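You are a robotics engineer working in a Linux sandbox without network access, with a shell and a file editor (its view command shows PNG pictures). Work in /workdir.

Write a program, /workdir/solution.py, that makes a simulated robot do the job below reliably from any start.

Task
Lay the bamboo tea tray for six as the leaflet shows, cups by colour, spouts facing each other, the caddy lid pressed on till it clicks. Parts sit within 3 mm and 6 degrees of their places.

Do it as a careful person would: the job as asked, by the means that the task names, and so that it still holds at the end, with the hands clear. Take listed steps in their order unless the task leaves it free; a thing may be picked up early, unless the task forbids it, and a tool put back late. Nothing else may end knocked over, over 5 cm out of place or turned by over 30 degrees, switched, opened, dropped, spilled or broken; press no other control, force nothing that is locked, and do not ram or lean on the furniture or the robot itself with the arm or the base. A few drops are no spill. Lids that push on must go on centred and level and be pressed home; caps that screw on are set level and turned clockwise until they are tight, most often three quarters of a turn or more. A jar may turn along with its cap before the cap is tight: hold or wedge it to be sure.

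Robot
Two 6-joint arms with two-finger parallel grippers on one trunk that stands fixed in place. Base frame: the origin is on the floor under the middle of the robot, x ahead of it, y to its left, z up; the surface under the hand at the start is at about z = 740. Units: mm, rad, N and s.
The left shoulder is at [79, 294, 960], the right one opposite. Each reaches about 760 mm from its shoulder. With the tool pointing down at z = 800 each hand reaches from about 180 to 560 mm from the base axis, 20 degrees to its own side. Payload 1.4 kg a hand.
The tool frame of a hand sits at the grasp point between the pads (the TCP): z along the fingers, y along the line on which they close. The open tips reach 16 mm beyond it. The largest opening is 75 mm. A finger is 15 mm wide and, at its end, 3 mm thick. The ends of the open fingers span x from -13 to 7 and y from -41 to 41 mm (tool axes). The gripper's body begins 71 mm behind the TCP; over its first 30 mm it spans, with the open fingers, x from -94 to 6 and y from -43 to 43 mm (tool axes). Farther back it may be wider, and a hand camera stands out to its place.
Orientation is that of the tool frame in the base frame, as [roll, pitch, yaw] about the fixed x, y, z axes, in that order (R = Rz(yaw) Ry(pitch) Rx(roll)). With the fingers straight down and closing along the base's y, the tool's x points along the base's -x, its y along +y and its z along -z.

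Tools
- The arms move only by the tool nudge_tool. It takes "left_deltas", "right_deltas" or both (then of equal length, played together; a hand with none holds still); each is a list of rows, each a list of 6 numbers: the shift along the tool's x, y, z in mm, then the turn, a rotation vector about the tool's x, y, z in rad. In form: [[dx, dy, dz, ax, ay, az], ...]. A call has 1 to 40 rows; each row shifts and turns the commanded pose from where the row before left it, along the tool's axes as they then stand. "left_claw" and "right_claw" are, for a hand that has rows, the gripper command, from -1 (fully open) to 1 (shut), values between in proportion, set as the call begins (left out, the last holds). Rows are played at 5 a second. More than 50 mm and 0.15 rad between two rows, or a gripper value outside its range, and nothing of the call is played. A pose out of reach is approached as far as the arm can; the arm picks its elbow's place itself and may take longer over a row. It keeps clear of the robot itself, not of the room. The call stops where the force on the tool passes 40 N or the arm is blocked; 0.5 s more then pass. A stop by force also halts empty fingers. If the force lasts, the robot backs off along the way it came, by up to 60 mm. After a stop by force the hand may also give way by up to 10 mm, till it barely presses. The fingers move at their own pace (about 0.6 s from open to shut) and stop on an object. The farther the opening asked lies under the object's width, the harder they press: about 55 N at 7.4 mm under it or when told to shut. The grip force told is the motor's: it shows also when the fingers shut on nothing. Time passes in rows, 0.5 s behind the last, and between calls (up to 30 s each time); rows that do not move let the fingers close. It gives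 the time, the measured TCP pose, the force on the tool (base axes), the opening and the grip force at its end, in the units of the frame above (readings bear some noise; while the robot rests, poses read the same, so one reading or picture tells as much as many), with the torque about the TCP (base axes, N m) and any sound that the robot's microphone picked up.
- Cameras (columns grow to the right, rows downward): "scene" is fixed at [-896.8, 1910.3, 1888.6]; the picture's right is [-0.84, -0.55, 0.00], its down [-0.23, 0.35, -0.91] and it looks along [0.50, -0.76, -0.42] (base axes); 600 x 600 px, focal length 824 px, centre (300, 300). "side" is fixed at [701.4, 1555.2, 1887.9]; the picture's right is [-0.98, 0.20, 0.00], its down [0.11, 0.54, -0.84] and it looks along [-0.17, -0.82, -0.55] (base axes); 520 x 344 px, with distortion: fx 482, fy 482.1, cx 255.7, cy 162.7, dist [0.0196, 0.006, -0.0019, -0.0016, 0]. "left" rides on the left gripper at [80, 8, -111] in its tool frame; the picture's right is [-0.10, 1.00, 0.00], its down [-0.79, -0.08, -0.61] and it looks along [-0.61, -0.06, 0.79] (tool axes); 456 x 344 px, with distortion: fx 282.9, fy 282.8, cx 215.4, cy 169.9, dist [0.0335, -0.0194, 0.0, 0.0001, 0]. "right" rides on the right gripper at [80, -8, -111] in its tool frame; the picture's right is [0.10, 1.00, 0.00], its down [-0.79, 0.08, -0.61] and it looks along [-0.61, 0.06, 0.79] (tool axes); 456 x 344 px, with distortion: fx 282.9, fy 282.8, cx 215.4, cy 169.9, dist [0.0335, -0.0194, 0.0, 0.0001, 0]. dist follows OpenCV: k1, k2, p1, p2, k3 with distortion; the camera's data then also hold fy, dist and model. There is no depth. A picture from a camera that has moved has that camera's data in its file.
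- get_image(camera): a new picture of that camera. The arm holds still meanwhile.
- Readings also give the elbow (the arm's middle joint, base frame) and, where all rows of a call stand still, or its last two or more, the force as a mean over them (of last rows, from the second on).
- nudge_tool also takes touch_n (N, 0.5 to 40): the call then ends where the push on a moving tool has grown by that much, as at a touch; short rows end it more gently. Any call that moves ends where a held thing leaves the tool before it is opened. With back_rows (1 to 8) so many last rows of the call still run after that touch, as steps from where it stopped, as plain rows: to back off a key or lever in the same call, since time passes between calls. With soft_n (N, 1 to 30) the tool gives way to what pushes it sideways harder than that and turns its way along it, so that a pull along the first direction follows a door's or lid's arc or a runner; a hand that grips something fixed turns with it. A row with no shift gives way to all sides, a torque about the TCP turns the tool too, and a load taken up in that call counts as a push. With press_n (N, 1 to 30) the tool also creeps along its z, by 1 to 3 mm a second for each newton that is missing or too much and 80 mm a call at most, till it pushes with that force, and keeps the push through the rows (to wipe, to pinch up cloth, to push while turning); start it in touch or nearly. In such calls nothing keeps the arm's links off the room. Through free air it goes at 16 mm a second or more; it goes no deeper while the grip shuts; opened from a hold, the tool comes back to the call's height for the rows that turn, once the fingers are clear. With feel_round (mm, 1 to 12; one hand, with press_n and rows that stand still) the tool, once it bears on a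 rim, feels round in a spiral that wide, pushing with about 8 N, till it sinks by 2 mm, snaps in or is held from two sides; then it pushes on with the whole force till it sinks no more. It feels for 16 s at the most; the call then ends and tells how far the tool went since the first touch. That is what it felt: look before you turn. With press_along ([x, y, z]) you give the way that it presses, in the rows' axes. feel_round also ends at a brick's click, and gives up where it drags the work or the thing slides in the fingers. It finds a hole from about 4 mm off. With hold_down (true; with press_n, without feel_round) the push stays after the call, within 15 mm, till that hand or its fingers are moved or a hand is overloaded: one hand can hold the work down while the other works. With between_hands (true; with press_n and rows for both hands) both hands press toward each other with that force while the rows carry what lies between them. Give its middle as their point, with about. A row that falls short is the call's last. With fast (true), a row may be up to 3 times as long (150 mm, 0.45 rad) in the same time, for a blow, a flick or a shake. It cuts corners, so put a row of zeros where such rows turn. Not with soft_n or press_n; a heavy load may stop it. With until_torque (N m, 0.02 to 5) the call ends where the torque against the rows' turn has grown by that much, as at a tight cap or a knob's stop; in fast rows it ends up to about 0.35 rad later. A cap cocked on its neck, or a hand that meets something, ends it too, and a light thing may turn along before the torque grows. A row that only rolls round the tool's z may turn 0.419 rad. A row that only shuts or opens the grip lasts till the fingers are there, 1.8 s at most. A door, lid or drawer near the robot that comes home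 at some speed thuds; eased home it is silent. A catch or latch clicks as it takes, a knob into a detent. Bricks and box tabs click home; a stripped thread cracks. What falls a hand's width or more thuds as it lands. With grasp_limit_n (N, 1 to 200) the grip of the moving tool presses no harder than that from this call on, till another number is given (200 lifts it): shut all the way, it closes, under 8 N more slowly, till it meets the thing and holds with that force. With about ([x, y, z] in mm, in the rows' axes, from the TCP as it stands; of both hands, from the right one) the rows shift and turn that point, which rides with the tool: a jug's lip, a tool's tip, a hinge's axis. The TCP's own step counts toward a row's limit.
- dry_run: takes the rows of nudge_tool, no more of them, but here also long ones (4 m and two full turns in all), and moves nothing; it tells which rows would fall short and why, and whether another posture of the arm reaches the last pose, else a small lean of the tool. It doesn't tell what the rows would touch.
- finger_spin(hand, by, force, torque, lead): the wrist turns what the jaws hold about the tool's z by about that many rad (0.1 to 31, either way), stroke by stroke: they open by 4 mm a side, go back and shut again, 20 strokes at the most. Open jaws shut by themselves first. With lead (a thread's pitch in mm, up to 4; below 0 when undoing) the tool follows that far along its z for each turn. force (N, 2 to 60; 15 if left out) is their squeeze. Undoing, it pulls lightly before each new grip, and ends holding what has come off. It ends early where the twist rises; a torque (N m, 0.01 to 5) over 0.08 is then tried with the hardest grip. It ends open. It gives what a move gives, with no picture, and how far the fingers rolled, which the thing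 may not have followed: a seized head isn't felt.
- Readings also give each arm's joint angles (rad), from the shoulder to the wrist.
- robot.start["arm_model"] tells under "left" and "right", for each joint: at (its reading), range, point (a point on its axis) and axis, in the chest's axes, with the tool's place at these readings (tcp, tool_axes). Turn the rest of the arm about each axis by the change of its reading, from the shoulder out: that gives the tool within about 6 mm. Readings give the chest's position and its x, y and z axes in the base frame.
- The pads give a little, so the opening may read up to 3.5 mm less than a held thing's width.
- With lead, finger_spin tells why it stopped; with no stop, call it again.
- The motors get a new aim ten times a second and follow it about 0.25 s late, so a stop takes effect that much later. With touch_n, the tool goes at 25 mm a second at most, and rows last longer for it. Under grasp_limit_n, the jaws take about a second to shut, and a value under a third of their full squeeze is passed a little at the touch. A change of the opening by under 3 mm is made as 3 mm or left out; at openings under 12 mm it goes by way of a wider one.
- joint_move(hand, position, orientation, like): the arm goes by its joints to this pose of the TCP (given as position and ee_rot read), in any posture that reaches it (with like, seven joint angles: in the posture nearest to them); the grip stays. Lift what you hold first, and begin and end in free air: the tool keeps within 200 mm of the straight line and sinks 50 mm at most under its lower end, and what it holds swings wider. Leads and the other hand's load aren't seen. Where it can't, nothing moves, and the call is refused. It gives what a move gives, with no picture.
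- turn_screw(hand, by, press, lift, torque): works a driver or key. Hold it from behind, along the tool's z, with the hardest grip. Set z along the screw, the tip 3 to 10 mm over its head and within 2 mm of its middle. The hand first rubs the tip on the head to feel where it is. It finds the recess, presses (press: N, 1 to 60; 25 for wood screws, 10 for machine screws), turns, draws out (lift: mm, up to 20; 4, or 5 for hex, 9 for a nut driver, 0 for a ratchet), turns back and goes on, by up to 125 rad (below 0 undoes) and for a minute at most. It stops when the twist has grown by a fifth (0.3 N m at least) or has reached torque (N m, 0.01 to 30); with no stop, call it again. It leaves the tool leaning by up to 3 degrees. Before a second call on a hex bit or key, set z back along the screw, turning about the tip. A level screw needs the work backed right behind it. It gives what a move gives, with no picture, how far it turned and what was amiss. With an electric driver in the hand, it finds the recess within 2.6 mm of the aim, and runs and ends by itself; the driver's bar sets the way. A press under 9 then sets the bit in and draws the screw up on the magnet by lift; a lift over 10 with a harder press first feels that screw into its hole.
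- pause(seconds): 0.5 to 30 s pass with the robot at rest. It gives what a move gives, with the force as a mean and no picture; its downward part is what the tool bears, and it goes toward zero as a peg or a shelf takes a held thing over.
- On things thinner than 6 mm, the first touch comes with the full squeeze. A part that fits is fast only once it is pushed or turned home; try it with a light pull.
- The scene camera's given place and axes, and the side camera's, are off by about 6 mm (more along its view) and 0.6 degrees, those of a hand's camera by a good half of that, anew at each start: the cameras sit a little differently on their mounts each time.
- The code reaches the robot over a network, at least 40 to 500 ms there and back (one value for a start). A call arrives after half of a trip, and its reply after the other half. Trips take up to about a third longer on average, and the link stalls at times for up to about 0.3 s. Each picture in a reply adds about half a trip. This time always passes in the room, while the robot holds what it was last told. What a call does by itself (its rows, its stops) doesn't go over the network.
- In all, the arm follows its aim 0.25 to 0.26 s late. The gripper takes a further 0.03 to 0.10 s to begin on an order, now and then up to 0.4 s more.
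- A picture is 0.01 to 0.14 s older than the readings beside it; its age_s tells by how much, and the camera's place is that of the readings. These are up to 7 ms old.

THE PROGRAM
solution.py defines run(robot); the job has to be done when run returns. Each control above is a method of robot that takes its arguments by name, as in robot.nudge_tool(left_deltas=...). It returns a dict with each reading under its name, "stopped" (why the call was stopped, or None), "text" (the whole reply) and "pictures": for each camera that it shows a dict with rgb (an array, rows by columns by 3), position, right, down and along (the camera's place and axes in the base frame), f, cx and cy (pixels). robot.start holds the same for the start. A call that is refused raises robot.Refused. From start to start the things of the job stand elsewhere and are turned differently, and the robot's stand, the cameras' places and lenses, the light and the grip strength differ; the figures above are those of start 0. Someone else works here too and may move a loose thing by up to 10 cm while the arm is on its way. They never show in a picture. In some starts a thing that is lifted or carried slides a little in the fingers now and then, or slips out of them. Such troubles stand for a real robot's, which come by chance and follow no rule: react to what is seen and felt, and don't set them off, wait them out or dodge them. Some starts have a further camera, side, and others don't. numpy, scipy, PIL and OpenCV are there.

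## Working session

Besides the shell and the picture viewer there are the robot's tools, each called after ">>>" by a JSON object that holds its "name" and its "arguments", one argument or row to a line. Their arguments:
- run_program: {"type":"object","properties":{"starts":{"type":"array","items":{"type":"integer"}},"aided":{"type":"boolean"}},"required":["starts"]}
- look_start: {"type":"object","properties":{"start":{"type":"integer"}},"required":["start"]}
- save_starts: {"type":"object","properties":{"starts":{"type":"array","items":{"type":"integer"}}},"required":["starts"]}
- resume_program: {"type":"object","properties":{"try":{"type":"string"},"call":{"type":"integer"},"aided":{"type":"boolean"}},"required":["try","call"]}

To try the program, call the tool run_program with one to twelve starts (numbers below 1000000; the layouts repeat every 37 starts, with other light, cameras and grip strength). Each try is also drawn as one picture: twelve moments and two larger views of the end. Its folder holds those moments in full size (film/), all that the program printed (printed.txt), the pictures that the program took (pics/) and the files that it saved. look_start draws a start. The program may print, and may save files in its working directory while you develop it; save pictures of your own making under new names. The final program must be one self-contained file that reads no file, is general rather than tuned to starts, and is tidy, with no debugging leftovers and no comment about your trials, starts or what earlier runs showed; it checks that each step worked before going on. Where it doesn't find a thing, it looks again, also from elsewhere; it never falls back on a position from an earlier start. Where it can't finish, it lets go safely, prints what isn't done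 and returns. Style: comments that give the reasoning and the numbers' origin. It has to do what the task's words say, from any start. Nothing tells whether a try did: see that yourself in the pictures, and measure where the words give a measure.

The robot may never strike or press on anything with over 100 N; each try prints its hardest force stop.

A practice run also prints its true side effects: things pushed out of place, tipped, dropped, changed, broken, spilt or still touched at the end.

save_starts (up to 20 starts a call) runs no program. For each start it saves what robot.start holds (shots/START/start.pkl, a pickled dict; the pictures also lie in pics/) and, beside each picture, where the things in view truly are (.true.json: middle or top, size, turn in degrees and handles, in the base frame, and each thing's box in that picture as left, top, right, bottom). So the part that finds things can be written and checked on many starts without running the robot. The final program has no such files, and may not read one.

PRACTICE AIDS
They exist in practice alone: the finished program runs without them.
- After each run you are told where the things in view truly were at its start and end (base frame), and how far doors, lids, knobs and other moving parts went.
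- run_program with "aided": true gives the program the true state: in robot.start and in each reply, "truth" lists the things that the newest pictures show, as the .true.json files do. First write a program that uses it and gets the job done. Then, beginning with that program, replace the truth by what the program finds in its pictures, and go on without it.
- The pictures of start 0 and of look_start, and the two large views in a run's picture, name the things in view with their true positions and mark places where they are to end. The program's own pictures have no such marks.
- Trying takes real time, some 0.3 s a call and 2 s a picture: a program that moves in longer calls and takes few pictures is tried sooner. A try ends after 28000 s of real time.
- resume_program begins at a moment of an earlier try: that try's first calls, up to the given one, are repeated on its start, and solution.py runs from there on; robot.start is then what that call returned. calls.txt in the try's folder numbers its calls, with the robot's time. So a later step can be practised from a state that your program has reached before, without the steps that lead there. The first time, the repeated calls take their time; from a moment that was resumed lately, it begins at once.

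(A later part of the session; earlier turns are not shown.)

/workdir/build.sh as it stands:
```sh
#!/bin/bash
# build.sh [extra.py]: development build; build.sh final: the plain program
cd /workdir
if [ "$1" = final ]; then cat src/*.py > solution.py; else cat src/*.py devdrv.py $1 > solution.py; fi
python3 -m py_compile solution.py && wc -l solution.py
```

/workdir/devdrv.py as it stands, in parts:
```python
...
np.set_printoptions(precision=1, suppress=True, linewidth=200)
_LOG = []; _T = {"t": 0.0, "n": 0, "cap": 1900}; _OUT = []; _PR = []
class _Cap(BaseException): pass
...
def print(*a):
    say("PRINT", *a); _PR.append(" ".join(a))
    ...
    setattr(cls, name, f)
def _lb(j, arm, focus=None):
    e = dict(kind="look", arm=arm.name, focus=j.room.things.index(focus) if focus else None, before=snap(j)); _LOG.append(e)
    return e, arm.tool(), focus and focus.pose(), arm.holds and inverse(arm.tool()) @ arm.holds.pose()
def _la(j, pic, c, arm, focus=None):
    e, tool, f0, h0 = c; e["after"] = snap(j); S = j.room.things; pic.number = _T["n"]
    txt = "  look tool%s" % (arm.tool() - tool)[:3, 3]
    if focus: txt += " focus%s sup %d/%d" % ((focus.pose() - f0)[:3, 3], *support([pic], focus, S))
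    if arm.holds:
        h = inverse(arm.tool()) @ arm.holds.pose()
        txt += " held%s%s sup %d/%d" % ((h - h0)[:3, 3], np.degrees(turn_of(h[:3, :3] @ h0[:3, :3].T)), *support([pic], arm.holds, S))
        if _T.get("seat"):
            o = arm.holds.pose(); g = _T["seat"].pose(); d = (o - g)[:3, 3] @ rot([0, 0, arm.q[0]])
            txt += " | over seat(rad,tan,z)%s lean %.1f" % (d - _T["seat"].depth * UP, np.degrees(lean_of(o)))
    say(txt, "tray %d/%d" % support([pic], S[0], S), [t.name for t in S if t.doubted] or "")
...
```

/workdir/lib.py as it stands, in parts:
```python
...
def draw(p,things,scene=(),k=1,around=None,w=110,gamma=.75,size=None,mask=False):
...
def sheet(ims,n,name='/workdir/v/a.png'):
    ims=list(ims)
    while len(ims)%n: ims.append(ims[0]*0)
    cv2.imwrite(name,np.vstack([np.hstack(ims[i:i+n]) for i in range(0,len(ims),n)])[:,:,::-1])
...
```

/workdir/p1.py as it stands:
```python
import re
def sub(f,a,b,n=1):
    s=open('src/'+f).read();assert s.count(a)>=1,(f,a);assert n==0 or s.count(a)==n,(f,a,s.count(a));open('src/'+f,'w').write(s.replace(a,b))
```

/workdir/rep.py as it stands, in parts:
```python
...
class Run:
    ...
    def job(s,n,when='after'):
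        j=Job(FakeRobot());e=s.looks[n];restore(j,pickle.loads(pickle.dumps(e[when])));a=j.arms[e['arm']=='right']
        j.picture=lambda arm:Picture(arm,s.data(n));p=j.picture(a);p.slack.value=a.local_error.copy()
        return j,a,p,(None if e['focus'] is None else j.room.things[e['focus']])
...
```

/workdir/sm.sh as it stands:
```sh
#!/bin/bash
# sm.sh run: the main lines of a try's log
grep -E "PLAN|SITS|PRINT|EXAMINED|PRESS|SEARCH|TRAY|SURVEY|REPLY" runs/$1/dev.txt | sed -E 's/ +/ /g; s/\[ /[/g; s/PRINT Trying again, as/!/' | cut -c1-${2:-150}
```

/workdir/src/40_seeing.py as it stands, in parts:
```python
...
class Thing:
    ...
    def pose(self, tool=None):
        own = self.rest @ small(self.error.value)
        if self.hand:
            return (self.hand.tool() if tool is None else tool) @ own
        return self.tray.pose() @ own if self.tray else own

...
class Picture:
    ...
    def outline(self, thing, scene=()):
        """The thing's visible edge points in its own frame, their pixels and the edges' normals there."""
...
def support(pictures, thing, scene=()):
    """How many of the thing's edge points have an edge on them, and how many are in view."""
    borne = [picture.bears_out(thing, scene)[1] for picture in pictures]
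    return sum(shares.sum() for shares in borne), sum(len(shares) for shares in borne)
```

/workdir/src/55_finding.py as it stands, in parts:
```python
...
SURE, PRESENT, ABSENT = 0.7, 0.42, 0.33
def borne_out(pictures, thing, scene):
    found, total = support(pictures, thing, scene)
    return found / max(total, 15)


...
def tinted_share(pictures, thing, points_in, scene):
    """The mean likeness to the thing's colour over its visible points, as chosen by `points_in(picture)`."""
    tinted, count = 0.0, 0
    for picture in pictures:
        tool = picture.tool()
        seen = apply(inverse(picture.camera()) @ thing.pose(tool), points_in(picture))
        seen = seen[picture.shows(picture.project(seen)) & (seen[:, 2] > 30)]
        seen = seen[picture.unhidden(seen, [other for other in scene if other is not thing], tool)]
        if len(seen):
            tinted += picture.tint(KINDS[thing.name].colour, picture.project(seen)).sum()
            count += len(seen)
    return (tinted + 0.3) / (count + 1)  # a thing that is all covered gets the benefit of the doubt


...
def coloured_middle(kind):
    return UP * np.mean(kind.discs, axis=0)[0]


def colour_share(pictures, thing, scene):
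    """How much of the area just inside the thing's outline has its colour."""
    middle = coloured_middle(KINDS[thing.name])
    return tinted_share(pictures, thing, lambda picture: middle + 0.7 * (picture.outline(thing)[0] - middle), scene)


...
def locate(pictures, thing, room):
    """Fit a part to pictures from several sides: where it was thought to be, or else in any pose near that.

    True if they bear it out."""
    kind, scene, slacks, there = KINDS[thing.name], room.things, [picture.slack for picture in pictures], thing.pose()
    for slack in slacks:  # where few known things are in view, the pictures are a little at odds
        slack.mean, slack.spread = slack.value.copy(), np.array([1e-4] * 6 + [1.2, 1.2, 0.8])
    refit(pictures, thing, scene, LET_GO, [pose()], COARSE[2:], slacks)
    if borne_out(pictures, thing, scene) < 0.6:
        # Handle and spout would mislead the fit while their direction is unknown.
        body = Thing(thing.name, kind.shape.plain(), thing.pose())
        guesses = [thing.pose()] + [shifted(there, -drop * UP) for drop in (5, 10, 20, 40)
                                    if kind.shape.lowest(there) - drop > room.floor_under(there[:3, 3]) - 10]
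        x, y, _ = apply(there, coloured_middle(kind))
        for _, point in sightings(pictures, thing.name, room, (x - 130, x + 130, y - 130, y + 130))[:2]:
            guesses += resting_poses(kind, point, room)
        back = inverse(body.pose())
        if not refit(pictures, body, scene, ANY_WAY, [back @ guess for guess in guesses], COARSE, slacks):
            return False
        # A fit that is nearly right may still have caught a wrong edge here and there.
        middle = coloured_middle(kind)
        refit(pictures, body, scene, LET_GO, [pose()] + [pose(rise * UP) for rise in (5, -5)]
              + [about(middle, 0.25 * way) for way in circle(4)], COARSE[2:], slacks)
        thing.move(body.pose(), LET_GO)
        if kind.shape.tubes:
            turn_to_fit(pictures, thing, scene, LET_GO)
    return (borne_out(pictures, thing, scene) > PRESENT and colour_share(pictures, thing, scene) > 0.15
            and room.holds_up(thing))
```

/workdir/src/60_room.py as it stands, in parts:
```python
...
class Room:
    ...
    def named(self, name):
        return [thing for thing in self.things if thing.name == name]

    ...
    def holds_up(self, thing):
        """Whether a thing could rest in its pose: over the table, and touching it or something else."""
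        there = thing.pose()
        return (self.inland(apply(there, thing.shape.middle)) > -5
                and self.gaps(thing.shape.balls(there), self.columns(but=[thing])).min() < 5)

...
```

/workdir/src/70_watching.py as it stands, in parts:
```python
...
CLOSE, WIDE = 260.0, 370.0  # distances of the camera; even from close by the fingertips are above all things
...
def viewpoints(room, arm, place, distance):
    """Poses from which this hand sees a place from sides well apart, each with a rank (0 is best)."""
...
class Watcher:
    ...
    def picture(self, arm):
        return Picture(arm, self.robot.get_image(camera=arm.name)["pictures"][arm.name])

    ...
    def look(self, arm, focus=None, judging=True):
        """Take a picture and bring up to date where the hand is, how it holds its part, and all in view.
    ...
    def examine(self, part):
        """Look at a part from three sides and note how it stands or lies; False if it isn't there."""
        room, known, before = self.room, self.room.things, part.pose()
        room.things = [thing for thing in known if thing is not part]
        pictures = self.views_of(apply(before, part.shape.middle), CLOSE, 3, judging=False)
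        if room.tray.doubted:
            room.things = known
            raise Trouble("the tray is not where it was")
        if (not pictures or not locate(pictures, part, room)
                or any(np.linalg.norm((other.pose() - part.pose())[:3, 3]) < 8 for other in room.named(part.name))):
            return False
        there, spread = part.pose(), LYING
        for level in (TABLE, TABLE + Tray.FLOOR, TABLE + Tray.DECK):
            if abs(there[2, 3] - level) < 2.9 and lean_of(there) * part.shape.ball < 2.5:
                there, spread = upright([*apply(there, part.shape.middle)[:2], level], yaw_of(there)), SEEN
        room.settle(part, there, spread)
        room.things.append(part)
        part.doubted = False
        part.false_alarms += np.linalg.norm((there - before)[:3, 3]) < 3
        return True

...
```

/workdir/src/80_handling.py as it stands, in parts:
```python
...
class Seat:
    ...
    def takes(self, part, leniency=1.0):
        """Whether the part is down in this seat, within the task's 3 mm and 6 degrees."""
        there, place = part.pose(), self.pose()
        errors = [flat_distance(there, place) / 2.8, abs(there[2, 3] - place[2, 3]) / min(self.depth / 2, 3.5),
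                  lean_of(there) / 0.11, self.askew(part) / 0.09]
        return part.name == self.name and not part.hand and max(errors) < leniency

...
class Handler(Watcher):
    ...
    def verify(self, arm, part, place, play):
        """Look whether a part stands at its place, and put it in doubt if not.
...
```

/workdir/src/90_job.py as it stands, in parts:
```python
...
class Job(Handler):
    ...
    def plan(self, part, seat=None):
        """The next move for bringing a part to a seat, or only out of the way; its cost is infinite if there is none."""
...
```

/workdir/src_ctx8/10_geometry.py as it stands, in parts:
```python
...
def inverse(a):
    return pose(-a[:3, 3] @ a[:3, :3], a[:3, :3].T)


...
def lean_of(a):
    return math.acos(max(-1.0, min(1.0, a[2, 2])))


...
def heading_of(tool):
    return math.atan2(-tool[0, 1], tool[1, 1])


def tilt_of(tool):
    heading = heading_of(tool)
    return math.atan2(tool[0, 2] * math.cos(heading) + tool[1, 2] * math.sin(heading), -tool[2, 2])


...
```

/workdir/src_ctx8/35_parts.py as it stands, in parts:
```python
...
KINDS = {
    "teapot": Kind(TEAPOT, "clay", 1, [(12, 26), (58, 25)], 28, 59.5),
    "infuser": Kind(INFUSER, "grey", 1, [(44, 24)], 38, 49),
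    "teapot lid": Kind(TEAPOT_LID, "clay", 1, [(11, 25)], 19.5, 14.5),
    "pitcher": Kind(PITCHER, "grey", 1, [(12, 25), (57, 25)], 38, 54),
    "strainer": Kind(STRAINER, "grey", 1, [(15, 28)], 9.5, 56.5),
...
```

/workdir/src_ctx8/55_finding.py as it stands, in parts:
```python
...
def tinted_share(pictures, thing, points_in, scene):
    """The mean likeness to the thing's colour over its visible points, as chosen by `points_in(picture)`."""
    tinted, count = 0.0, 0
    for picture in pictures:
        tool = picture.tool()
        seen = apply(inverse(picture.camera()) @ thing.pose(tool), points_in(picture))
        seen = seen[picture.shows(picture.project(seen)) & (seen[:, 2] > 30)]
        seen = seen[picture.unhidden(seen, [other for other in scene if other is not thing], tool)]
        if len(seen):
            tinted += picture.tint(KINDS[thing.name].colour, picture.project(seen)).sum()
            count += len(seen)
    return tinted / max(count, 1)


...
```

```bash
cd /workdir; cat > p2.py <<'EOF'
from p1 import sub
f='55_finding.py'
sub(f,'''    return (tinted + 0.3) / (count + 1)  # a thing that is all covered gets the benefit of the doubt
''','''    return tinted / max(count, 1)
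''')
sub(f,'''def colour_share(pictures, thing, scene):
    """How much of the area just inside the thing's outline has its colour."""
    middle = coloured_middle(KINDS[thing.name])
    return tinted_share(pictures, thing, lambda picture: middle + 0.7 * (picture.outline(thing)[0] - middle), scene)
''','''def colour_share(pictures, thing, scene, scale=0.7):
    """How much of the area just inside the thing's outline has its colour, or just outside with a scale over 1."""
    middle = coloured_middle(KINDS[thing.name])
    return tinted_share(pictures, thing, lambda picture: middle + scale * (picture.outline(thing)[0] - middle), scene)
''')
sub(f,'''    True if they bear it out."""
    kind, scene, slacks, there''','''    Returns the evidence for it: the share of its outline that is borne out, and more if its colour ends there."""
    kind, scene, slacks, there''')
sub(f,'''COARSE, slacks):
            return False
''','''COARSE, slacks):
            return 0.0
''')
sub(f,'''    return (borne_out(pictures, thing, scene) > PRESENT and colour_share(pictures, thing, scene) > 0.15
            and room.holds_up(thing))
''','''    contrast = colour_share(pictures, thing, scene) - colour_share(pictures, thing, scene, 1.3)
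    return borne_out(pictures, thing, scene) + 0.5 * max(contrast, 0) if room.holds_up(thing) else 0.0
''')
f='70_watching.py'
sub(f,'''        if (not pictures or not locate(pictures, part, room)
                or any(np.linalg.norm((other.pose() - part.pose())[:3, 3]) < 8 for other in room.named(part.name))):
            return False
        there, spread = part.pose(), LYING
''','''        evidence = locate(pictures, part, room) if pictures else 0.0
        there, spread = part.pose(), LYING
        moved = math.dist(there[:3, 3], before[:3, 3])
        # The leaflet's print can mimic over half of an outline, so a new place needs more evidence.
        if (evidence < (PRESENT if part in known and moved < 8 else 0.63)
                or any(math.dist(other.pose()[:3, 3], there[:3, 3]) < 8 for other in room.named(part.name))):
            return False
''')
sub(f,'''        part.false_alarms += np.linalg.norm((there - before)[:3, 3]) < 3
''','''        part.false_alarms += moved < 3
''')
EOF
python3 p2.py; cat > f6.py <<'EOF'
from rep import *
# verify after the teapot lid with the new seat height; viewpoints near the platform; mask
for s,n in((0,None),(1,None),(2,124),(3,None)):
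    r=Run(f'019_start{s}')
    n=n or int([l for l in open(r.dir+'/dev.txt') if 'SITS teapot lid' in l][0].split()[1][1:])
    j,a,p,f=r.job(n,'before');seat=j.seats[2]
    j.verify(a,f,seat.pose()[:3,3],seat.play);print(s,n,f.doubted,(inverse(seat.pose())@f.pose())[:3,3],np.degrees(lean_of(f.pose())),seat.takes(f))
r=Run('019_start1');j,a,p,f=r.job(644,'before')
print(f.name,f.pose()[:3,3]);j.look(a,f);print(f.doubted,support([p],f,j.room.things),f.pose()[:3,3])
for arm in j.arms:
    for pl in ([194,-343,765],[200,0,765],[250,-300,765],[300,200,765]):
        print(arm.name,pl,[(k,round(heading_of(t),1),round(tilt_of(t),1),t[:3,3].round()) for k,t in viewpoints(j.room,arm,np.array(pl,float),CLOSE)])
seat=[s for s in j.seats if s.name=='green cup' and not s.part][0];t0=time.time();m=j.plan(f,seat);print(m.cost,m.arm.name,heading_of(m.grasp),tilt_of(m.grasp),m.spot,time.time()-t0)
sheet([draw(r.job(n)[2],[],mask=True,k=.7) for n in (644,647,538)],3)
EOF
rm -f v/a.png; python3 f6.py
```

```text
0 191 False [-0.48  0.37 -0.53] 0.19516319898383452 True
1 135 False [ 1.66 -0.65  0.07] 0.03334546394771295 True
2 124 False [-0.13  0.67  0.3 ] 0.04163770453644057 True
3 200 False [-0.23  0.37 -0.62] 0.20891595211236777 True
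green cup [ 192.32 -344.03  739.84]
False (np.float64(12.268557736504235), 30) [ 196.2  -344.95  739.82]
left [194, -343, 765] [(3, -2.2, 0.6, array([ 293., -183.,  919.]))]
left [200, 0, 765] [(1, -1.1, 0.0, array([180.,  24., 889.])), (5, -0.3, -0.3, array([199.,  -8., 892.])), (0, -1.9, 0.2, array([212.,  54., 880.])), (5, 0.5, -0.3, array([205.,  -7., 892.])), (0, -2.7, 0.2, array([247.,  29., 880.]))]
left [250, -300, 765] [(3, -1.3, 0.5, array([ 186., -123.,  919.])), (3, -2.1, 0.6, array([ 332., -130.,  919.]))]
left [300, 200, 765] [(1, -0.4, 0.0, array([269., 204., 889.])), (0, 0.4, 0.2, array([253., 171., 880.])), (0, -1.2, 0.2, array([273., 248., 880.])), (0, 1.2, 0.2, array([288., 146., 880.])), (0, -2.0, 0.2, array([315., 253., 880.]))]
right [194, -343, 765] [(5, 0.5, -0.3, array([ 192., -335.,  894.])), (5, -1.1, -0.2, array([ 202., -341.,  894.]))]
right [200, 0, 765] [(1, 1.1, 0.0, array([180., -24., 890.])), (0, 1.9, 0.2, array([212., -54., 882.])), (5, 0.3, -0.3, array([199.,   8., 894.])), (0, 2.7, 0.2, array([247., -29., 882.])), (5, -0.5, -0.3, array([205.,   6., 894.]))]
right [250, -300, 765] [(5, -0.0, -0.2, array([ 252., -292.,  894.])), (0, 0.8, 0.2, array([ 206., -334.,  882.])), (0, -0.8, 0.2, array([ 218., -255.,  882.])), (0, 1.6, 0.2, array([ 244., -355.,  882.])), (0, -1.6, 0.2, array([ 259., -246.,  882.]))]
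right [300, 200, 765] [(0, 1.1, 0.2, array([269., 154., 882.])), (2, 1.9, 0.5, array([328., 102., 881.])), (2, 0.3, 0.5, array([201., 175., 881.]))]
1.6010251678828595 right 0.0012770192111272876 -0.3 None 0.4548964500427246
```

View /workdir/v/a.png

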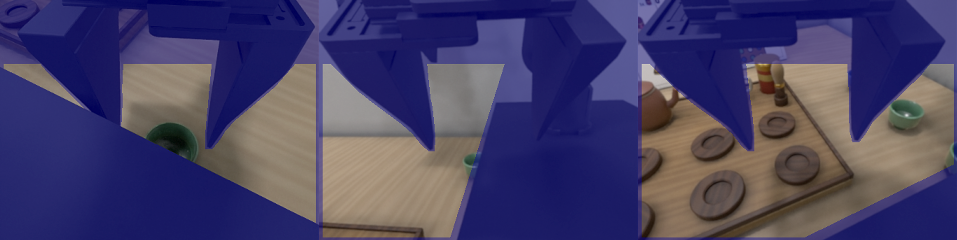

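```bash
cd /workdir; sed -i 's/"cap": 1900/"cap": 2100/' devdrv.py; ./build.sh; cat smoke.py | head -30
```

```text
2491 solution.py
import pickle,numpy as np,runpy,os
os.chdir('/tmp')
class R:
    class Refused(Exception):pass
    start=pickle.load(open('/workdir/shots/0/start.pkl','rb'))
    def nudge_tool(s,**k): return dict(s.start,stopped=None)
    def pause(s,**k): return dict(s.start,stopped=None)
runpy.run_path('/workdir/solution.py')['run'](R());print('ok')
```

>>> {"name": "run_program", "arguments": {
  "starts": [4,5,6,7,8,9,10,11]
}}

```text
start 4: the program ran to its end; ended at 266 s after 140 calls; force stops 0; side effects: none; picture: runs/020_start4/film.png
truly, at the start (base frame, mm): bamboo tea tray middle [460.0, 6.0, 759.0], turned -94.0 degrees; cup stand middle [284.0, 236.0, 748.0], turned -166.0 degrees; green tea cup middle [415.0, -394.0, 758.0], turned -7.0 degrees; cup stand middle [291.0, -240.0, 748.0], turned -168.0 degrees; white tea cup middle [378.0, 316.0, 758.0], turned -81.0 degrees; cup stand middle [428.0, 225.0, 748.0], turned -79.0 degrees; blue tea cup middle [455.0, -313.0, 758.0], turned -86.0 degrees; cup stand middle [392.0, -224.0, 748.0], turned -92.0 degrees; blue tea cup middle [499.0, 396.0, 758.0], turned 74.0 degrees; cup stand middle [697.0, 321.0, 748.0], turned 49.0 degrees; green tea cup middle [325.0, -321.0, 758.0], turned -93.0 degrees; cup stand middle [473.0, -231.0, 748.0], turned -97.0 degrees; white tea cup middle [287.0, 310.0, 758.0], turned -91.0 degrees; clay teapot middle [366.0, 409.0, 771.0], turned -10.0 degrees; tea infuser middle [455.0, 303.0, 762.0], turned -81.0 degrees; teapot lid middle [552.0, 240.0, 755.0], turned -89.0 degrees
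truly, at the end (base frame, mm): bamboo tea tray middle [460.0, 6.0, 759.0], turned -94.0 degrees; cup stand middle [284.0, 236.0, 748.0], turned -166.0 degrees; green tea cup middle [415.0, -394.0, 758.0], turned -7.0 degrees; cup stand middle [291.0, -240.0, 748.0], turned -168.0 degrees; white tea cup middle [378.0, 316.0, 758.0], turned -81.0 degrees; cup stand middle [428.0, 225.0, 748.0], turned -79.0 degrees; blue tea cup middle [455.0, -313.0, 758.0], turned -86.0 degrees; cup stand middle [392.0, -224.0, 748.0], turned -92.0 degrees; blue tea cup middle [499.0, 396.0, 758.0], turned 74.0 degrees; cup stand middle [697.0, 321.0, 748.0], turned 49.0 degrees; green tea cup middle [325.0, -321.0, 758.0], turned -93.0 degrees; cup stand middle [473.0, -231.0, 748.0], turned -97.0 degrees; white tea cup middle [287.0, 310.0, 758.0], turned -91.0 degrees; clay teapot middle [548.0, 87.0, 787.0], turned -93.0 degrees; tea infuser middle [548.0, 84.0, 798.0], turned -129.0 degrees; teapot lid middle [548.0, 84.0, 829.0], turned -114.0 degrees
f.views_of(apply(before, part.shape.middle), CLOSE, 3, judging=False)
  File "solution.py", line 1859, in views_of
    pictures.append(self.look(arm, judging=judging))
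                    ~~~~~~~~~^^^^^^^^^^^^^^^^^^^^^^
  File "solution.py", line 2436, in f
    c = before(self, *a, **k) if before else None
        ~~~~~~^^^^^^^^^^^^^^^
TypeError: _lb() got an unexpected keyword argument 'judging'

t=266 troubles 0 ['Trying again, as the pitcher slipped out of the fingers.']

start 5: the program ran to its end; ended at 1218 s after 698 calls; force stops 0; side effects: none; picture: runs/020_start5/film.png
truly, at the start (base frame, mm): bamboo tea tray middle [375.0, -105.0, 759.0], turned -90.0 degrees; cup stand middle [275.0, 101.0, 748.0], turned -80.0 degrees; green tea cup middle [360.0, -388.0, 758.0], turned 177.0 degrees; cup stand middle [249.0, -328.0, 748.0], turned -4.0 degrees; white tea cup middle [327.0, 174.0, 758.0], turned -91.0 degrees; cup stand middle [369.0, 99.0, 748.0], turned -94.0 degrees; blue tea cup middle [510.0, -498.0, 758.0], turned 90.0 degrees; cup stand middle [345.0, -313.0, 748.0], turned -90.0 degrees; blue tea cup middle [433.0, 190.0, 758.0], turned -83.0 degrees; cup stand middle [580.0, 260.0, 748.0], turned 3.0 degrees; green tea cup middle [241.0, -419.0, 758.0], turned -58.0 degrees; cup stand middle [433.0, -310.0, 748.0], turned -101.0 degrees; white tea cup middle [229.0, 190.0, 758.0], turned -85.0 degrees; clay teapot middle [357.0, 280.0, 771.0], turned 3.0 degrees; tea infuser middle [234.0, 324.0, 762.0], turned -94.0 degrees; teapot lid middle [500.0, 95.0, 755.0], turned -82.0 degrees
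truly, at the end (base frame, mm): bamboo tea tray middle [375.0, -105.0, 759.0], turned -90.0 degrees; cup stand middle [277.0, -14.0, 764.0], turned -100.0 degrees; green tea cup middle [360.0, -13.0, 786.0], turned -122.0 degrees; cup stand middle [277.0, -198.0, 764.0], turned 19.0 degrees; white tea cup middle [277.0, -199.0, 786.0], turned -121.0 degrees; cup stand middle [359.0, -106.0, 764.0], turned -73.0 degrees; blue tea cup middle [360.0, -198.0, 786.0], turned 75.0 degrees; cup stand middle [360.0, -198.0, 764.0], turned -51.0 degrees; blue tea cup middle [278.0, -13.0, 786.0], turned -115.0 degrees; cup stand middle [360.0, -13.0, 764.0], turned -6.0 degrees; green tea cup middle [278.0, -105.0, 786.0], turned 2.0 degrees; cup stand middle [278.0, -106.0, 764.0], turned -47.0 degrees; white tea cup middle [359.0, -107.0, 786.0], turned -122.0 degrees; clay teapot middle [457.0, -19.0, 787.0], turned -90.0 degrees; tea infuser middle [457.0, -22.0, 798.0], turned 177.0 degrees; teapot lid middle [457.0, -22.0, 829.0], turned -96.0 degrees
E)
    ~~~~~~~~~~~~~^^^^^^^^^^^^^^^^^^^^^^^^^^^^^^^^^^^^^^^^^^^^^^^^^
  File "solution.py", line 1859, in views_of
    pictures.append(self.look(arm, judging=judging))
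                    ~~~~~~~~~^^^^^^^^^^^^^^^^^^^^^^
  File "solution.py", line 2436, in f
    c = before(self, *a, **k) if before else None
        ~~~~~~^^^^^^^^^^^^^^^
TypeError: _lb() got an unexpected keyword argument 'judging'

t=1218 troubles 0 ['Trying again, as the stand has shifted in the fingers.']

start 6: the program ran to its end; ended at 310 s after 179 calls; force stops 0; side effects: none; picture: runs/020_start6/film.png
truly, at the start (base frame, mm): bamboo tea tray middle [459.0, -114.0, 759.0], turned -91.0 degrees; cup stand middle [263.0, 13.0, 748.0], turned -177.0 degrees; green tea cup middle [434.0, -413.0, 758.0], turned -18.0 degrees; cup stand middle [337.0, -325.0, 748.0], turned 37.0 degrees; white tea cup middle [377.0, 192.0, 758.0], turned -21.0 degrees; cup stand middle [359.0, 97.0, 748.0], turned -82.0 degrees; blue tea cup middle [517.0, -402.0, 758.0], turned 103.0 degrees; cup stand middle [556.0, -478.0, 748.0], turned 2.0 degrees; blue tea cup middle [510.0, 208.0, 758.0], turned -89.0 degrees; cup stand middle [477.0, 133.0, 748.0], turned -100.0 degrees; green tea cup middle [321.0, -405.0, 758.0], turned -90.0 degrees; cup stand middle [482.0, -322.0, 748.0], turned -95.0 degrees; white tea cup middle [287.0, 192.0, 758.0], turned 173.0 degrees; clay teapot middle [384.0, 283.0, 771.0], turned 11.0 degrees; tea infuser middle [608.0, 276.0, 762.0], turned 81.0 degrees; teapot lid middle [569.0, 86.0, 755.0], turned 90.0 degrees
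truly, at the end (base frame, mm): bamboo tea tray middle [459.0, -114.0, 759.0], turned -91.0 degrees; cup stand middle [263.0, 13.0, 748.0], turned -177.0 degrees; green tea cup middle [434.0, -413.0, 758.0], turned -18.0 degrees; cup stand middle [337.0, -325.0, 748.0], turned 37.0 degrees; white tea cup middle [377.0, 192.0, 758.0], turned -21.0 degrees; cup stand middle [359.0, 97.0, 748.0], turned -82.0 degrees; blue tea cup middle [517.0, -402.0, 758.0], turned 103.0 degrees; cup stand middle [556.0, -478.0, 748.0], turned 2.0 degrees; blue tea cup middle [510.0, 208.0, 758.0], turned -89.0 degrees; cup stand middle [477.0, 133.0, 748.0], turned -100.0 degrees; green tea cup middle [321.0, -405.0, 758.0], turned -90.0 degrees; cup stand middle [482.0, -322.0, 748.0], turned -95.0 degrees; white tea cup middle [287.0, 192.0, 758.0], turned 173.0 degrees; clay teapot middle [543.0, -30.0, 787.0], turned -92.0 degrees; tea infuser middle [543.0, -33.0, 798.0], turned 44.0 degrees; teapot lid middle [544.0, -34.0, 829.0], turned 79.0 degrees
f.views_of(apply(before, part.shape.middle), CLOSE, 3, judging=False)
  File "solution.py", line 1859, in views_of
    pictures.append(self.look(arm, judging=judging))
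                    ~~~~~~~~~^^^^^^^^^^^^^^^^^^^^^^
  File "solution.py", line 2436, in f
    c = before(self, *a, **k) if before else None
        ~~~~~~^^^^^^^^^^^^^^^
TypeError: _lb() got an unexpected keyword argument 'judging'

t=310 troubles 0 ['Trying again, as something is in the way of the infuser.']

start 7: the program ran to its end; ended at 334 s after 199 calls; force stops 0; side effects: none; picture: runs/020_start7/film.png
truly, at the start (base frame, mm): bamboo tea tray middle [425.0, -5.0, 759.0], turned -90.0 degrees; cup stand middle [305.0, 210.0, 748.0], turned 10.0 degrees; green tea cup middle [443.0, -279.0, 758.0], turned -80.0 degrees; cup stand middle [367.0, -216.0, 748.0], turned -88.0 degrees; white tea cup middle [411.0, 286.0, 758.0], turned -91.0 degrees; cup stand middle [387.0, 191.0, 748.0], turned -87.0 degrees; blue tea cup middle [590.0, -271.0, 758.0], turned -3.0 degrees; cup stand middle [471.0, -202.0, 748.0], turned -81.0 degrees; blue tea cup middle [483.0, 295.0, 758.0], turned -90.0 degrees; cup stand middle [692.0, 273.0, 748.0], turned -9.0 degrees; green tea cup middle [339.0, -294.0, 758.0], turned -75.0 degrees; cup stand middle [550.0, -399.0, 748.0], turned 108.0 degrees; white tea cup middle [301.0, 293.0, 758.0], turned -76.0 degrees; clay teapot middle [523.0, 374.0, 771.0], turned -1.0 degrees; tea infuser middle [291.0, 408.0, 762.0], turned -23.0 degrees; teapot lid middle [528.0, 207.0, 755.0], turned -93.0 degrees
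truly, at the end (base frame, mm): bamboo tea tray middle [425.0, -5.0, 759.0], turned -90.0 degrees; cup stand middle [305.0, 210.0, 748.0], turned 10.0 degrees; green tea cup middle [443.0, -279.0, 758.0], turned -80.0 degrees; cup stand middle [367.0, -216.0, 748.0], turned -88.0 degrees; white tea cup middle [411.0, 286.0, 758.0], turned -91.0 degrees; cup stand middle [387.0, 191.0, 748.0], turned -87.0 degrees; blue tea cup middle [590.0, -271.0, 758.0], turned -3.0 degrees; cup stand middle [471.0, -202.0, 748.0], turned -81.0 degrees; blue tea cup middle [483.0, 295.0, 758.0], turned -90.0 degrees; cup stand middle [692.0, 273.0, 748.0], turned -9.0 degrees; green tea cup middle [339.0, -294.0, 758.0], turned -75.0 degrees; cup stand middle [550.0, -399.0, 748.0], turned 108.0 degrees; white tea cup middle [301.0, 293.0, 758.0], turned -76.0 degrees; clay teapot middle [507.0, 82.0, 787.0], turned -91.0 degrees; tea infuser middle [507.0, 79.0, 798.0], turned -88.0 degrees; teapot lid middle [506.0, 79.0, 829.0], turned -109.0 degrees
f.views_of(apply(before, part.shape.middle), CLOSE, 3, judging=False)
  File "solution.py", line 1859, in views_of
    pictures.append(self.look(arm, judging=judging))
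                    ~~~~~~~~~^^^^^^^^^^^^^^^^^^^^^^
  File "solution.py", line 2436, in f
    c = before(self, *a, **k) if before else None
        ~~~~~~^^^^^^^^^^^^^^^
TypeError: _lb() got an unexpected keyword argument 'judging'

t=334 troubles -1 []

start 8: the program ran to its end; ended at 109 s after 44 calls; force stops 0; side effects: none; picture: runs/020_start8/film.png
truly, at the start (base frame, mm): bamboo tea tray middle [372.0, -94.0, 759.0], turned -89.0 degrees; cup stand middle [306.0, 113.0, 748.0], turned -179.0 degrees; green tea cup middle [352.0, -503.0, 758.0], turned 68.0 degrees; cup stand middle [238.0, -313.0, 748.0], turned -92.0 degrees; white tea cup middle [288.0, 187.0, 758.0], turned -90.0 degrees; cup stand middle [605.0, 271.0, 748.0], turned -132.0 degrees; blue tea cup middle [410.0, -418.0, 758.0], turned 97.0 degrees; cup stand middle [341.0, -323.0, 748.0], turned 94.0 degrees; blue tea cup middle [431.0, 204.0, 758.0], turned -92.0 degrees; cup stand middle [386.0, 122.0, 748.0], turned -75.0 degrees; green tea cup middle [265.0, -411.0, 758.0], turned -92.0 degrees; cup stand middle [452.0, -310.0, 748.0], turned 99.0 degrees; white tea cup middle [214.0, 176.0, 758.0], turned 78.0 degrees; clay teapot middle [327.0, 319.0, 771.0], turned 3.0 degrees; tea infuser middle [209.0, 315.0, 762.0], turned -63.0 degrees; teapot lid middle [513.0, 147.0, 755.0], turned -86.0 degrees
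truly, at the end (base frame, mm): bamboo tea tray middle [372.0, -94.0, 759.0], turned -89.0 degrees; cup stand middle [306.0, 113.0, 748.0], turned -179.0 degrees; green tea cup middle [352.0, -503.0, 758.0], turned 68.0 degrees; cup stand middle [238.0, -313.0, 748.0], turned -92.0 degrees; white tea cup middle [288.0, 187.0, 758.0], turned -90.0 degrees; cup stand middle [605.0, 271.0, 748.0], turned -132.0 degrees; blue tea cup middle [410.0, -418.0, 758.0], turned 97.0 degrees; cup stand middle [341.0, -323.0, 748.0], turned 94.0 degrees; blue tea cup middle [431.0, 204.0, 758.0], turned -92.0 degrees; cup stand middle [386.0, 122.0, 748.0], turned -75.0 degrees; green tea cup middle [265.0, -411.0, 758.0], turned -92.0 degrees; cup stand middle [452.0, -310.0, 748.0], turned 99.0 degrees; white tea cup middle [214.0, 176.0, 758.0], turned 78.0 degrees; clay teapot middle [353.0, 244.0, 771.0], turned 13.0 degrees; tea infuser middle [209.0, 315.0, 762.0], turned -63.0 degrees; teapot lid middle [513.0, 147.0, 755.0], turned -86.0 degrees
f.views_of(apply(before, part.shape.middle), CLOSE, 3, judging=False)
  File "solution.py", line 1859, in views_of
    pictures.append(self.look(arm, judging=judging))
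                    ~~~~~~~~~^^^^^^^^^^^^^^^^^^^^^^
  File "solution.py", line 2436, in f
    c = before(self, *a, **k) if before else None
        ~~~~~~^^^^^^^^^^^^^^^
TypeError: _lb() got an unexpected keyword argument 'judging'

t=108 troubles 0 ['Trying again, as the teapot is not where it was.']

start 9: the program ran to its end; ended at 96 s after 44 calls; force stops 0; side effects: none; picture: runs/020_start9/film.png
truly, at the start (base frame, mm): bamboo tea tray middle [426.0, -9.0, 759.0], turned -87.0 degrees; cup stand middle [311.0, 209.0, 748.0], turned -86.0 degrees; green tea cup middle [377.0, -310.0, 758.0], turned -95.0 degrees; cup stand middle [306.0, -229.0, 748.0], turned -85.0 degrees; white tea cup middle [497.0, 313.0, 758.0], turned -90.0 degrees; cup stand middle [399.0, 224.0, 748.0], turned 40.0 degrees; blue tea cup middle [389.0, -211.0, 758.0], turned -102.0 degrees; cup stand middle [572.0, -294.0, 748.0], turned 89.0 degrees; blue tea cup middle [521.0, 411.0, 758.0], turned -88.0 degrees; cup stand middle [491.0, 225.0, 748.0], turned -97.0 degrees; green tea cup middle [377.0, -390.0, 758.0], turned 92.0 degrees; cup stand middle [483.0, -220.0, 748.0], turned -102.0 degrees; white tea cup middle [287.0, 292.0, 758.0], turned -180.0 degrees; clay teapot middle [386.0, 379.0, 771.0], turned -13.0 degrees; tea infuser middle [278.0, 403.0, 762.0], turned 11.0 degrees; teapot lid middle [586.0, 207.0, 755.0], turned -171.0 degrees
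truly, at the end (base frame, mm): bamboo tea tray middle [426.0, -9.0, 759.0], turned -87.0 degrees; cup stand middle [311.0, 209.0, 748.0], turned -86.0 degrees; green tea cup middle [377.0, -310.0, 758.0], turned -95.0 degrees; cup stand middle [306.0, -229.0, 748.0], turned -85.0 degrees; white tea cup middle [497.0, 313.0, 758.0], turned -90.0 degrees; cup stand middle [399.0, 224.0, 748.0], turned 40.0 degrees; blue tea cup middle [389.0, -211.0, 758.0], turned -102.0 degrees; cup stand middle [572.0, -294.0, 748.0], turned 89.0 degrees; blue tea cup middle [521.0, 411.0, 758.0], turned -88.0 degrees; cup stand middle [491.0, 225.0, 748.0], turned -97.0 degrees; green tea cup middle [377.0, -390.0, 758.0], turned 92.0 degrees; cup stand middle [483.0, -220.0, 748.0], turned -102.0 degrees; white tea cup middle [287.0, 292.0, 758.0], turned -180.0 degrees; clay teapot middle [366.0, 315.0, 771.0], turned -13.0 degrees; tea infuser middle [278.0, 403.0, 762.0], turned 11.0 degrees; teapot lid middle [586.0, 207.0, 755.0], turned -171.0 degrees
f.views_of(apply(before, part.shape.middle), CLOSE, 3, judging=False)
  File "solution.py", line 1859, in views_of
    pictures.append(self.look(arm, judging=judging))
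                    ~~~~~~~~~^^^^^^^^^^^^^^^^^^^^^^
  File "solution.py", line 2436, in f
    c = before(self, *a, **k) if before else None
        ~~~~~~^^^^^^^^^^^^^^^
TypeError: _lb() got an unexpected keyword argument 'judging'

t=96 troubles 0 ['Trying again, as the teapot is not where it was.']

start 10: the program ran to its end; ended at 361 s after 214 calls; force stops 0; side effects: none; picture: runs/020_start10/film.png
truly, at the start (base frame, mm): bamboo tea tray middle [445.0, 7.0, 759.0], turned -92.0 degrees; cup stand middle [246.0, 122.0, 748.0], turned -171.0 degrees; green tea cup middle [385.0, -301.0, 758.0], turned -90.0 degrees; cup stand middle [316.0, -221.0, 748.0], turned 84.0 degrees; white tea cup middle [387.0, 290.0, 758.0], turned -124.0 degrees; cup stand middle [398.0, 206.0, 748.0], turned -86.0 degrees; blue tea cup middle [476.0, -265.0, 758.0], turned 105.0 degrees; cup stand middle [397.0, -219.0, 748.0], turned -85.0 degrees; blue tea cup middle [486.0, 267.0, 758.0], turned 81.0 degrees; cup stand middle [623.0, 384.0, 748.0], turned 35.0 degrees; green tea cup middle [314.0, -298.0, 758.0], turned -95.0 degrees; cup stand middle [565.0, -379.0, 748.0], turned 139.0 degrees; white tea cup middle [280.0, 306.0, 758.0], turned -124.0 degrees; clay teapot middle [416.0, 387.0, 771.0], turned 4.0 degrees; tea infuser middle [292.0, 404.0, 762.0], turned -97.0 degrees; teapot lid middle [565.0, 222.0, 755.0], turned -114.0 degrees
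truly, at the end (base frame, mm): bamboo tea tray middle [445.0, 7.0, 759.0], turned -92.0 degrees; cup stand middle [246.0, 122.0, 748.0], turned -171.0 degrees; green tea cup middle [385.0, -301.0, 758.0], turned -90.0 degrees; cup stand middle [316.0, -221.0, 748.0], turned 84.0 degrees; white tea cup middle [387.0, 290.0, 758.0], turned -124.0 degrees; cup stand middle [398.0, 206.0, 748.0], turned -86.0 degrees; blue tea cup middle [476.0, -265.0, 758.0], turned 105.0 degrees; cup stand middle [397.0, -219.0, 748.0], turned -85.0 degrees; blue tea cup middle [486.0, 267.0, 758.0], turned 81.0 degrees; cup stand middle [623.0, 384.0, 748.0], turned 35.0 degrees; green tea cup middle [314.0, -298.0, 758.0], turned -95.0 degrees; cup stand middle [565.0, -379.0, 748.0], turned 139.0 degrees; white tea cup middle [280.0, 306.0, 758.0], turned -124.0 degrees; clay teapot middle [531.0, 90.0, 787.0], turned -92.0 degrees; tea infuser middle [530.0, 88.0, 798.0], turned 140.0 degrees; teapot lid middle [529.0, 89.0, 829.0], turned -147.0 degrees
f.views_of(apply(before, part.shape.middle), CLOSE, 3, judging=False)
  File "solution.py", line 1859, in views_of
    pictures.append(self.look(arm, judging=judging))
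                    ~~~~~~~~~^^^^^^^^^^^^^^^^^^^^^^
  File "solution.py", line 2436, in f
    c = before(self, *a, **k) if before else None
        ~~~~~~^^^^^^^^^^^^^^^
TypeError: _lb() got an unexpected keyword argument 'judging'

t=361 troubles 0 ['Trying again, as a finger has met something.']

start 11: the program ran to its end; ended at 122 s after 57 calls; force stops 0; side effects: tea pot is still touched; picture: runs/020_start11/film.png
truly, at the start (base frame, mm): bamboo tea tray middle [468.0, -11.0, 759.0], turned -90.0 degrees; cup stand middle [297.0, 206.0, 748.0], turned 164.0 degrees; green tea cup middle [407.0, -297.0, 758.0], turned 91.0 degrees; cup stand middle [311.0, -214.0, 748.0], turned -90.0 degrees; white tea cup middle [359.0, 392.0, 758.0], turned -55.0 degrees; cup stand middle [394.0, 197.0, 748.0], turned -159.0 degrees; blue tea cup middle [509.0, -398.0, 758.0], turned 153.0 degrees; cup stand middle [408.0, -210.0, 748.0], turned 2.0 degrees; blue tea cup middle [480.0, 343.0, 758.0], turned -93.0 degrees; cup stand middle [484.0, 239.0, 748.0], turned -94.0 degrees; green tea cup middle [328.0, -288.0, 758.0], turned -91.0 degrees; cup stand middle [498.0, -213.0, 748.0], turned -99.0 degrees; white tea cup middle [276.0, 320.0, 758.0], turned 16.0 degrees; clay teapot middle [690.0, 344.0, 771.0], turned 173.0 degrees; tea infuser middle [368.0, 296.0, 762.0], turned -97.0 degrees; teapot lid middle [592.0, 212.0, 755.0], turned 35.0 degrees
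truly, at the end (base frame, mm): bamboo tea tray middle [468.0, -11.0, 759.0], turned -90.0 degrees; cup stand middle [297.0, 206.0, 748.0], turned 164.0 degrees; green tea cup middle [407.0, -297.0, 758.0], turned 91.0 degrees; cup stand middle [311.0, -214.0, 748.0], turned -90.0 degrees; white tea cup middle [359.0, 392.0, 758.0], turned -55.0 degrees; cup stand middle [394.0, 197.0, 748.0], turned -159.0 degrees; blue tea cup middle [509.0, -398.0, 758.0], turned 153.0 degrees; cup stand middle [408.0, -210.0, 748.0], turned 2.0 degrees; blue tea cup middle [480.0, 343.0, 758.0], turned -93.0 degrees; cup stand middle [484.0, 239.0, 748.0], turned -94.0 degrees; green tea cup middle [328.0, -288.0, 758.0], turned -91.0 degrees; cup stand middle [498.0, -213.0, 748.0], turned -99.0 degrees; white tea cup middle [276.0, 320.0, 758.0], turned 16.0 degrees; clay teapot middle [272.0, 370.0, 939.0], turned -171.0 degrees; tea infuser middle [368.0, 296.0, 762.0], turned -97.0 degrees; teapot lid middle [592.0, 212.0, 755.0], turned 35.0 degrees
WIDE):
                   ~~~~~~~~~~~~~^^^^^^^^^^^^^^^^^^^^^^^^^^^^^^
  File "solution.py", line 1859, in views_of
    pictures.append(self.look(arm, judging=judging))
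                    ~~~~~~~~~^^^^^^^^^^^^^^^^^^^^^^
  File "solution.py", line 2436, in f
    c = before(self, *a, **k) if before else None
        ~~~~~~^^^^^^^^^^^^^^^
TypeError: _lb() got an unexpected keyword argument 'judging'

t=122 troubles 0 ['Trying again, as the tray is not where it was.']
```

```bash
cd /workdir; sed -i 's/def _lb(j, arm, focus=None):/def _lb(j, arm, focus=None, **k):/; s/def _la(j, pic, c, arm, focus=None):/def _la(j, pic, c, arm, focus=None, **k):/' devdrv.py; for s in 4 6 7 10 11; do echo == $s; ./sm.sh 020_start$s 125 | tail -5; done; echo == 5;  ./sm.sh 020_start5 125 | grep -v PLAN
```

```text
== 4
 200.4 #105 PLAN teapot lid [552.3 239.8 740. ] left cost 0.8 tilt 0.40 
 234.3 #128 SITS teapot lid True [-0.3 -1.2 0.1] nominal 1.1 lean 0.1 hops 1 dips 1
 234.3 #128 PLAN pitcher [717.5 -261.4 739.9] right cost 5.9 tilt 0.78 via [407.2 55.7 761.9] lean 0.00 
 263.4 #138 REPLY stopped in row 9 (right hand): the held thing left the tool; the commanded pose is now the measured one []
 264.3 #139 ! the pitcher slipped out of the fingers.
== 6
 190.1 #97 ! something is in the way of the infuser.
 190.1 #97 PLAN infuser [545.1 -28.5 844.8] held left cost 0.9 tilt -0.30 
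 218.0 #119 SITS infuser True [0.9 -0.1 0.8] nominal 0.2 lean 0.3 hops 2 dips 1
 218.0 #119 PLAN teapot lid [569.3 85.9 740.2] left cost 1.7 tilt 0.50 
 301.5 #177 SITS teapot lid False [3.9 -0.3 0.8] nominal 3.0 lean 2.0 hops 12 dips 4
== 7
 231.7 #135 SITS teapot lid True [0.7 -0.7 -0.6] nominal 0.9 lean 0.5 hops 2 dips 1
 231.7 #135 PLAN pitcher [399.8 -401.6 740.3] right cost 2.0 tilt -0.15 
 287.3 #173 SITS pitcher True [-0.2 -0.5 0.3] nominal 0.5 lean 0.6 yaw -0.0 hops 6 dips 2
 287.3 #173 PLAN strainer [296.2 -374.2 739.8] right cost 1.0 tilt 0.30 
 330.5 #198 SITS strainer False [-1.7 1.4 2.7] nominal 2.1 lean 0.9 hops 3 dips 1
== 10
 300.9 #180 SITS pitcher True [-0.6 -0.9 -0.1] nominal 1.1 lean 0.5 yaw 0.2 hops 5 dips 2
 300.9 #180 PLAN strainer [288. -405.9 739.9] right cost 1.5 tilt 0.40 
 344.2 #205 SITS strainer True [-0.2 0.3 0.3] nominal 1.0 lean 0.5 hops 3 dips 1
 344.2 #205 PLAN caddy [573.7 -235.5 740.1] right cost 0.6 tilt 0.20 
 359.1 #213 ! a finger has met something.
== 11
 61.9 #41 SURVEY True ({}, array([467.5, -10.9]), -90)
 61.9 #41 PLAN teapot [686.5 344.3 739.9] left cost 4.8 tilt 0.60 via [493.8 34.9 761.9] lean 0.00 
 114.5 #55 ! the tray is not where it was.
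== 5
 68.8 #41 SURVEY True ({}, array([375.7, -104.9]), -90)
 180.8 #98 SITS teapot True [-0.6 -0. 0. ] nominal 0.6 lean 0.3 yaw -0.0 hops 13 dips 3
 227.6 #128 SITS infuser True [1.4 -0.5 0.7] nominal 0.9 lean 0.4 hops 2 dips 1
 270.5 #155 SITS teapot lid True [0. -0.3 -0. ] nominal 1.4 lean 0.1 hops 3 dips 1
 318.2 #184 SITS pitcher True [-0.4 -0.4 0.4] nominal 0.6 lean 0.4 yaw 0.5 hops 4 dips 1
 373.0 #214 SITS strainer True [0.2 0.4 -0.1] nominal 0.4 lean 0.3 hops 5 dips 1
 421.7 #246 SITS caddy True [-0.1 -0.7 0.6] nominal 0.7 lean 0.6 hops 5 dips 1
 461.1 #271 SITS caddy lid True [-0.5 0.2 0.4] nominal 1.1 lean 0.5 hops 3 dips 1
 473.8 #280 REPLY None ['heard: snap']
 479.3 #284 PRESS True
 609.5 #358 SITS brush True [-0.1 -0.1 0.2] nominal 0.1 lean 0.2 hops 8 dips 3
 645.4 #372 ! the stand has shifted in the fingers.
 710.5 #411 SITS stand True [-0.1 -0.1 0.4] nominal 0.1 lean 0.0 hops 3 dips 1
 760.1 #438 SITS stand True [0.7 -0.5 0.3] nominal 0.9 lean 0.0 hops 3 dips 1
 812.6 #467 SITS stand True [0.8 -0.7 -0.2] nominal 1.0 lean 0.0 hops 3 dips 1
 855.6 #492 SITS stand True [0.8 -0.6 -0.1] nominal 1.0 lean 0.0 hops 2 dips 1
 899.5 #517 SITS stand True [0.7 -0.3 -0.4] nominal 0.7 lean 0.0 hops 2 dips 1
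 939.0 #543 SITS stand True [0.3 -0.2 -0.8] nominal 0.4 lean 0.0 hops 2 dips 1
 984.2 #569 SITS green cup True [0.1 -0.2 0.4] nominal 0.2 lean 0.0 hops 3 dips 1
1027.6 #592 SITS white cup True [-0.3 -0.6 0.8] nominal 1.5 lean 0.1 hops 2 dips 1
1084.0 #623 SITS blue cup True [0.2 -0.2 0.6] nominal 1.0 lean 0.1 hops 4 dips 1
1122.5 #645 SITS blue cup True [0.2 0.6 0.5] nominal 0.4 lean 0.1 hops 1 dips 1
1167.0 #672 SITS green cup True [0.4 0. -0.1] nominal 0.4 lean 0.1 hops 2 dips 1
1208.7 #696 SITS white cup True [-0.3 -0.5 0.7] nominal 1.9 lean 0.1 hops 2 dips 1
```

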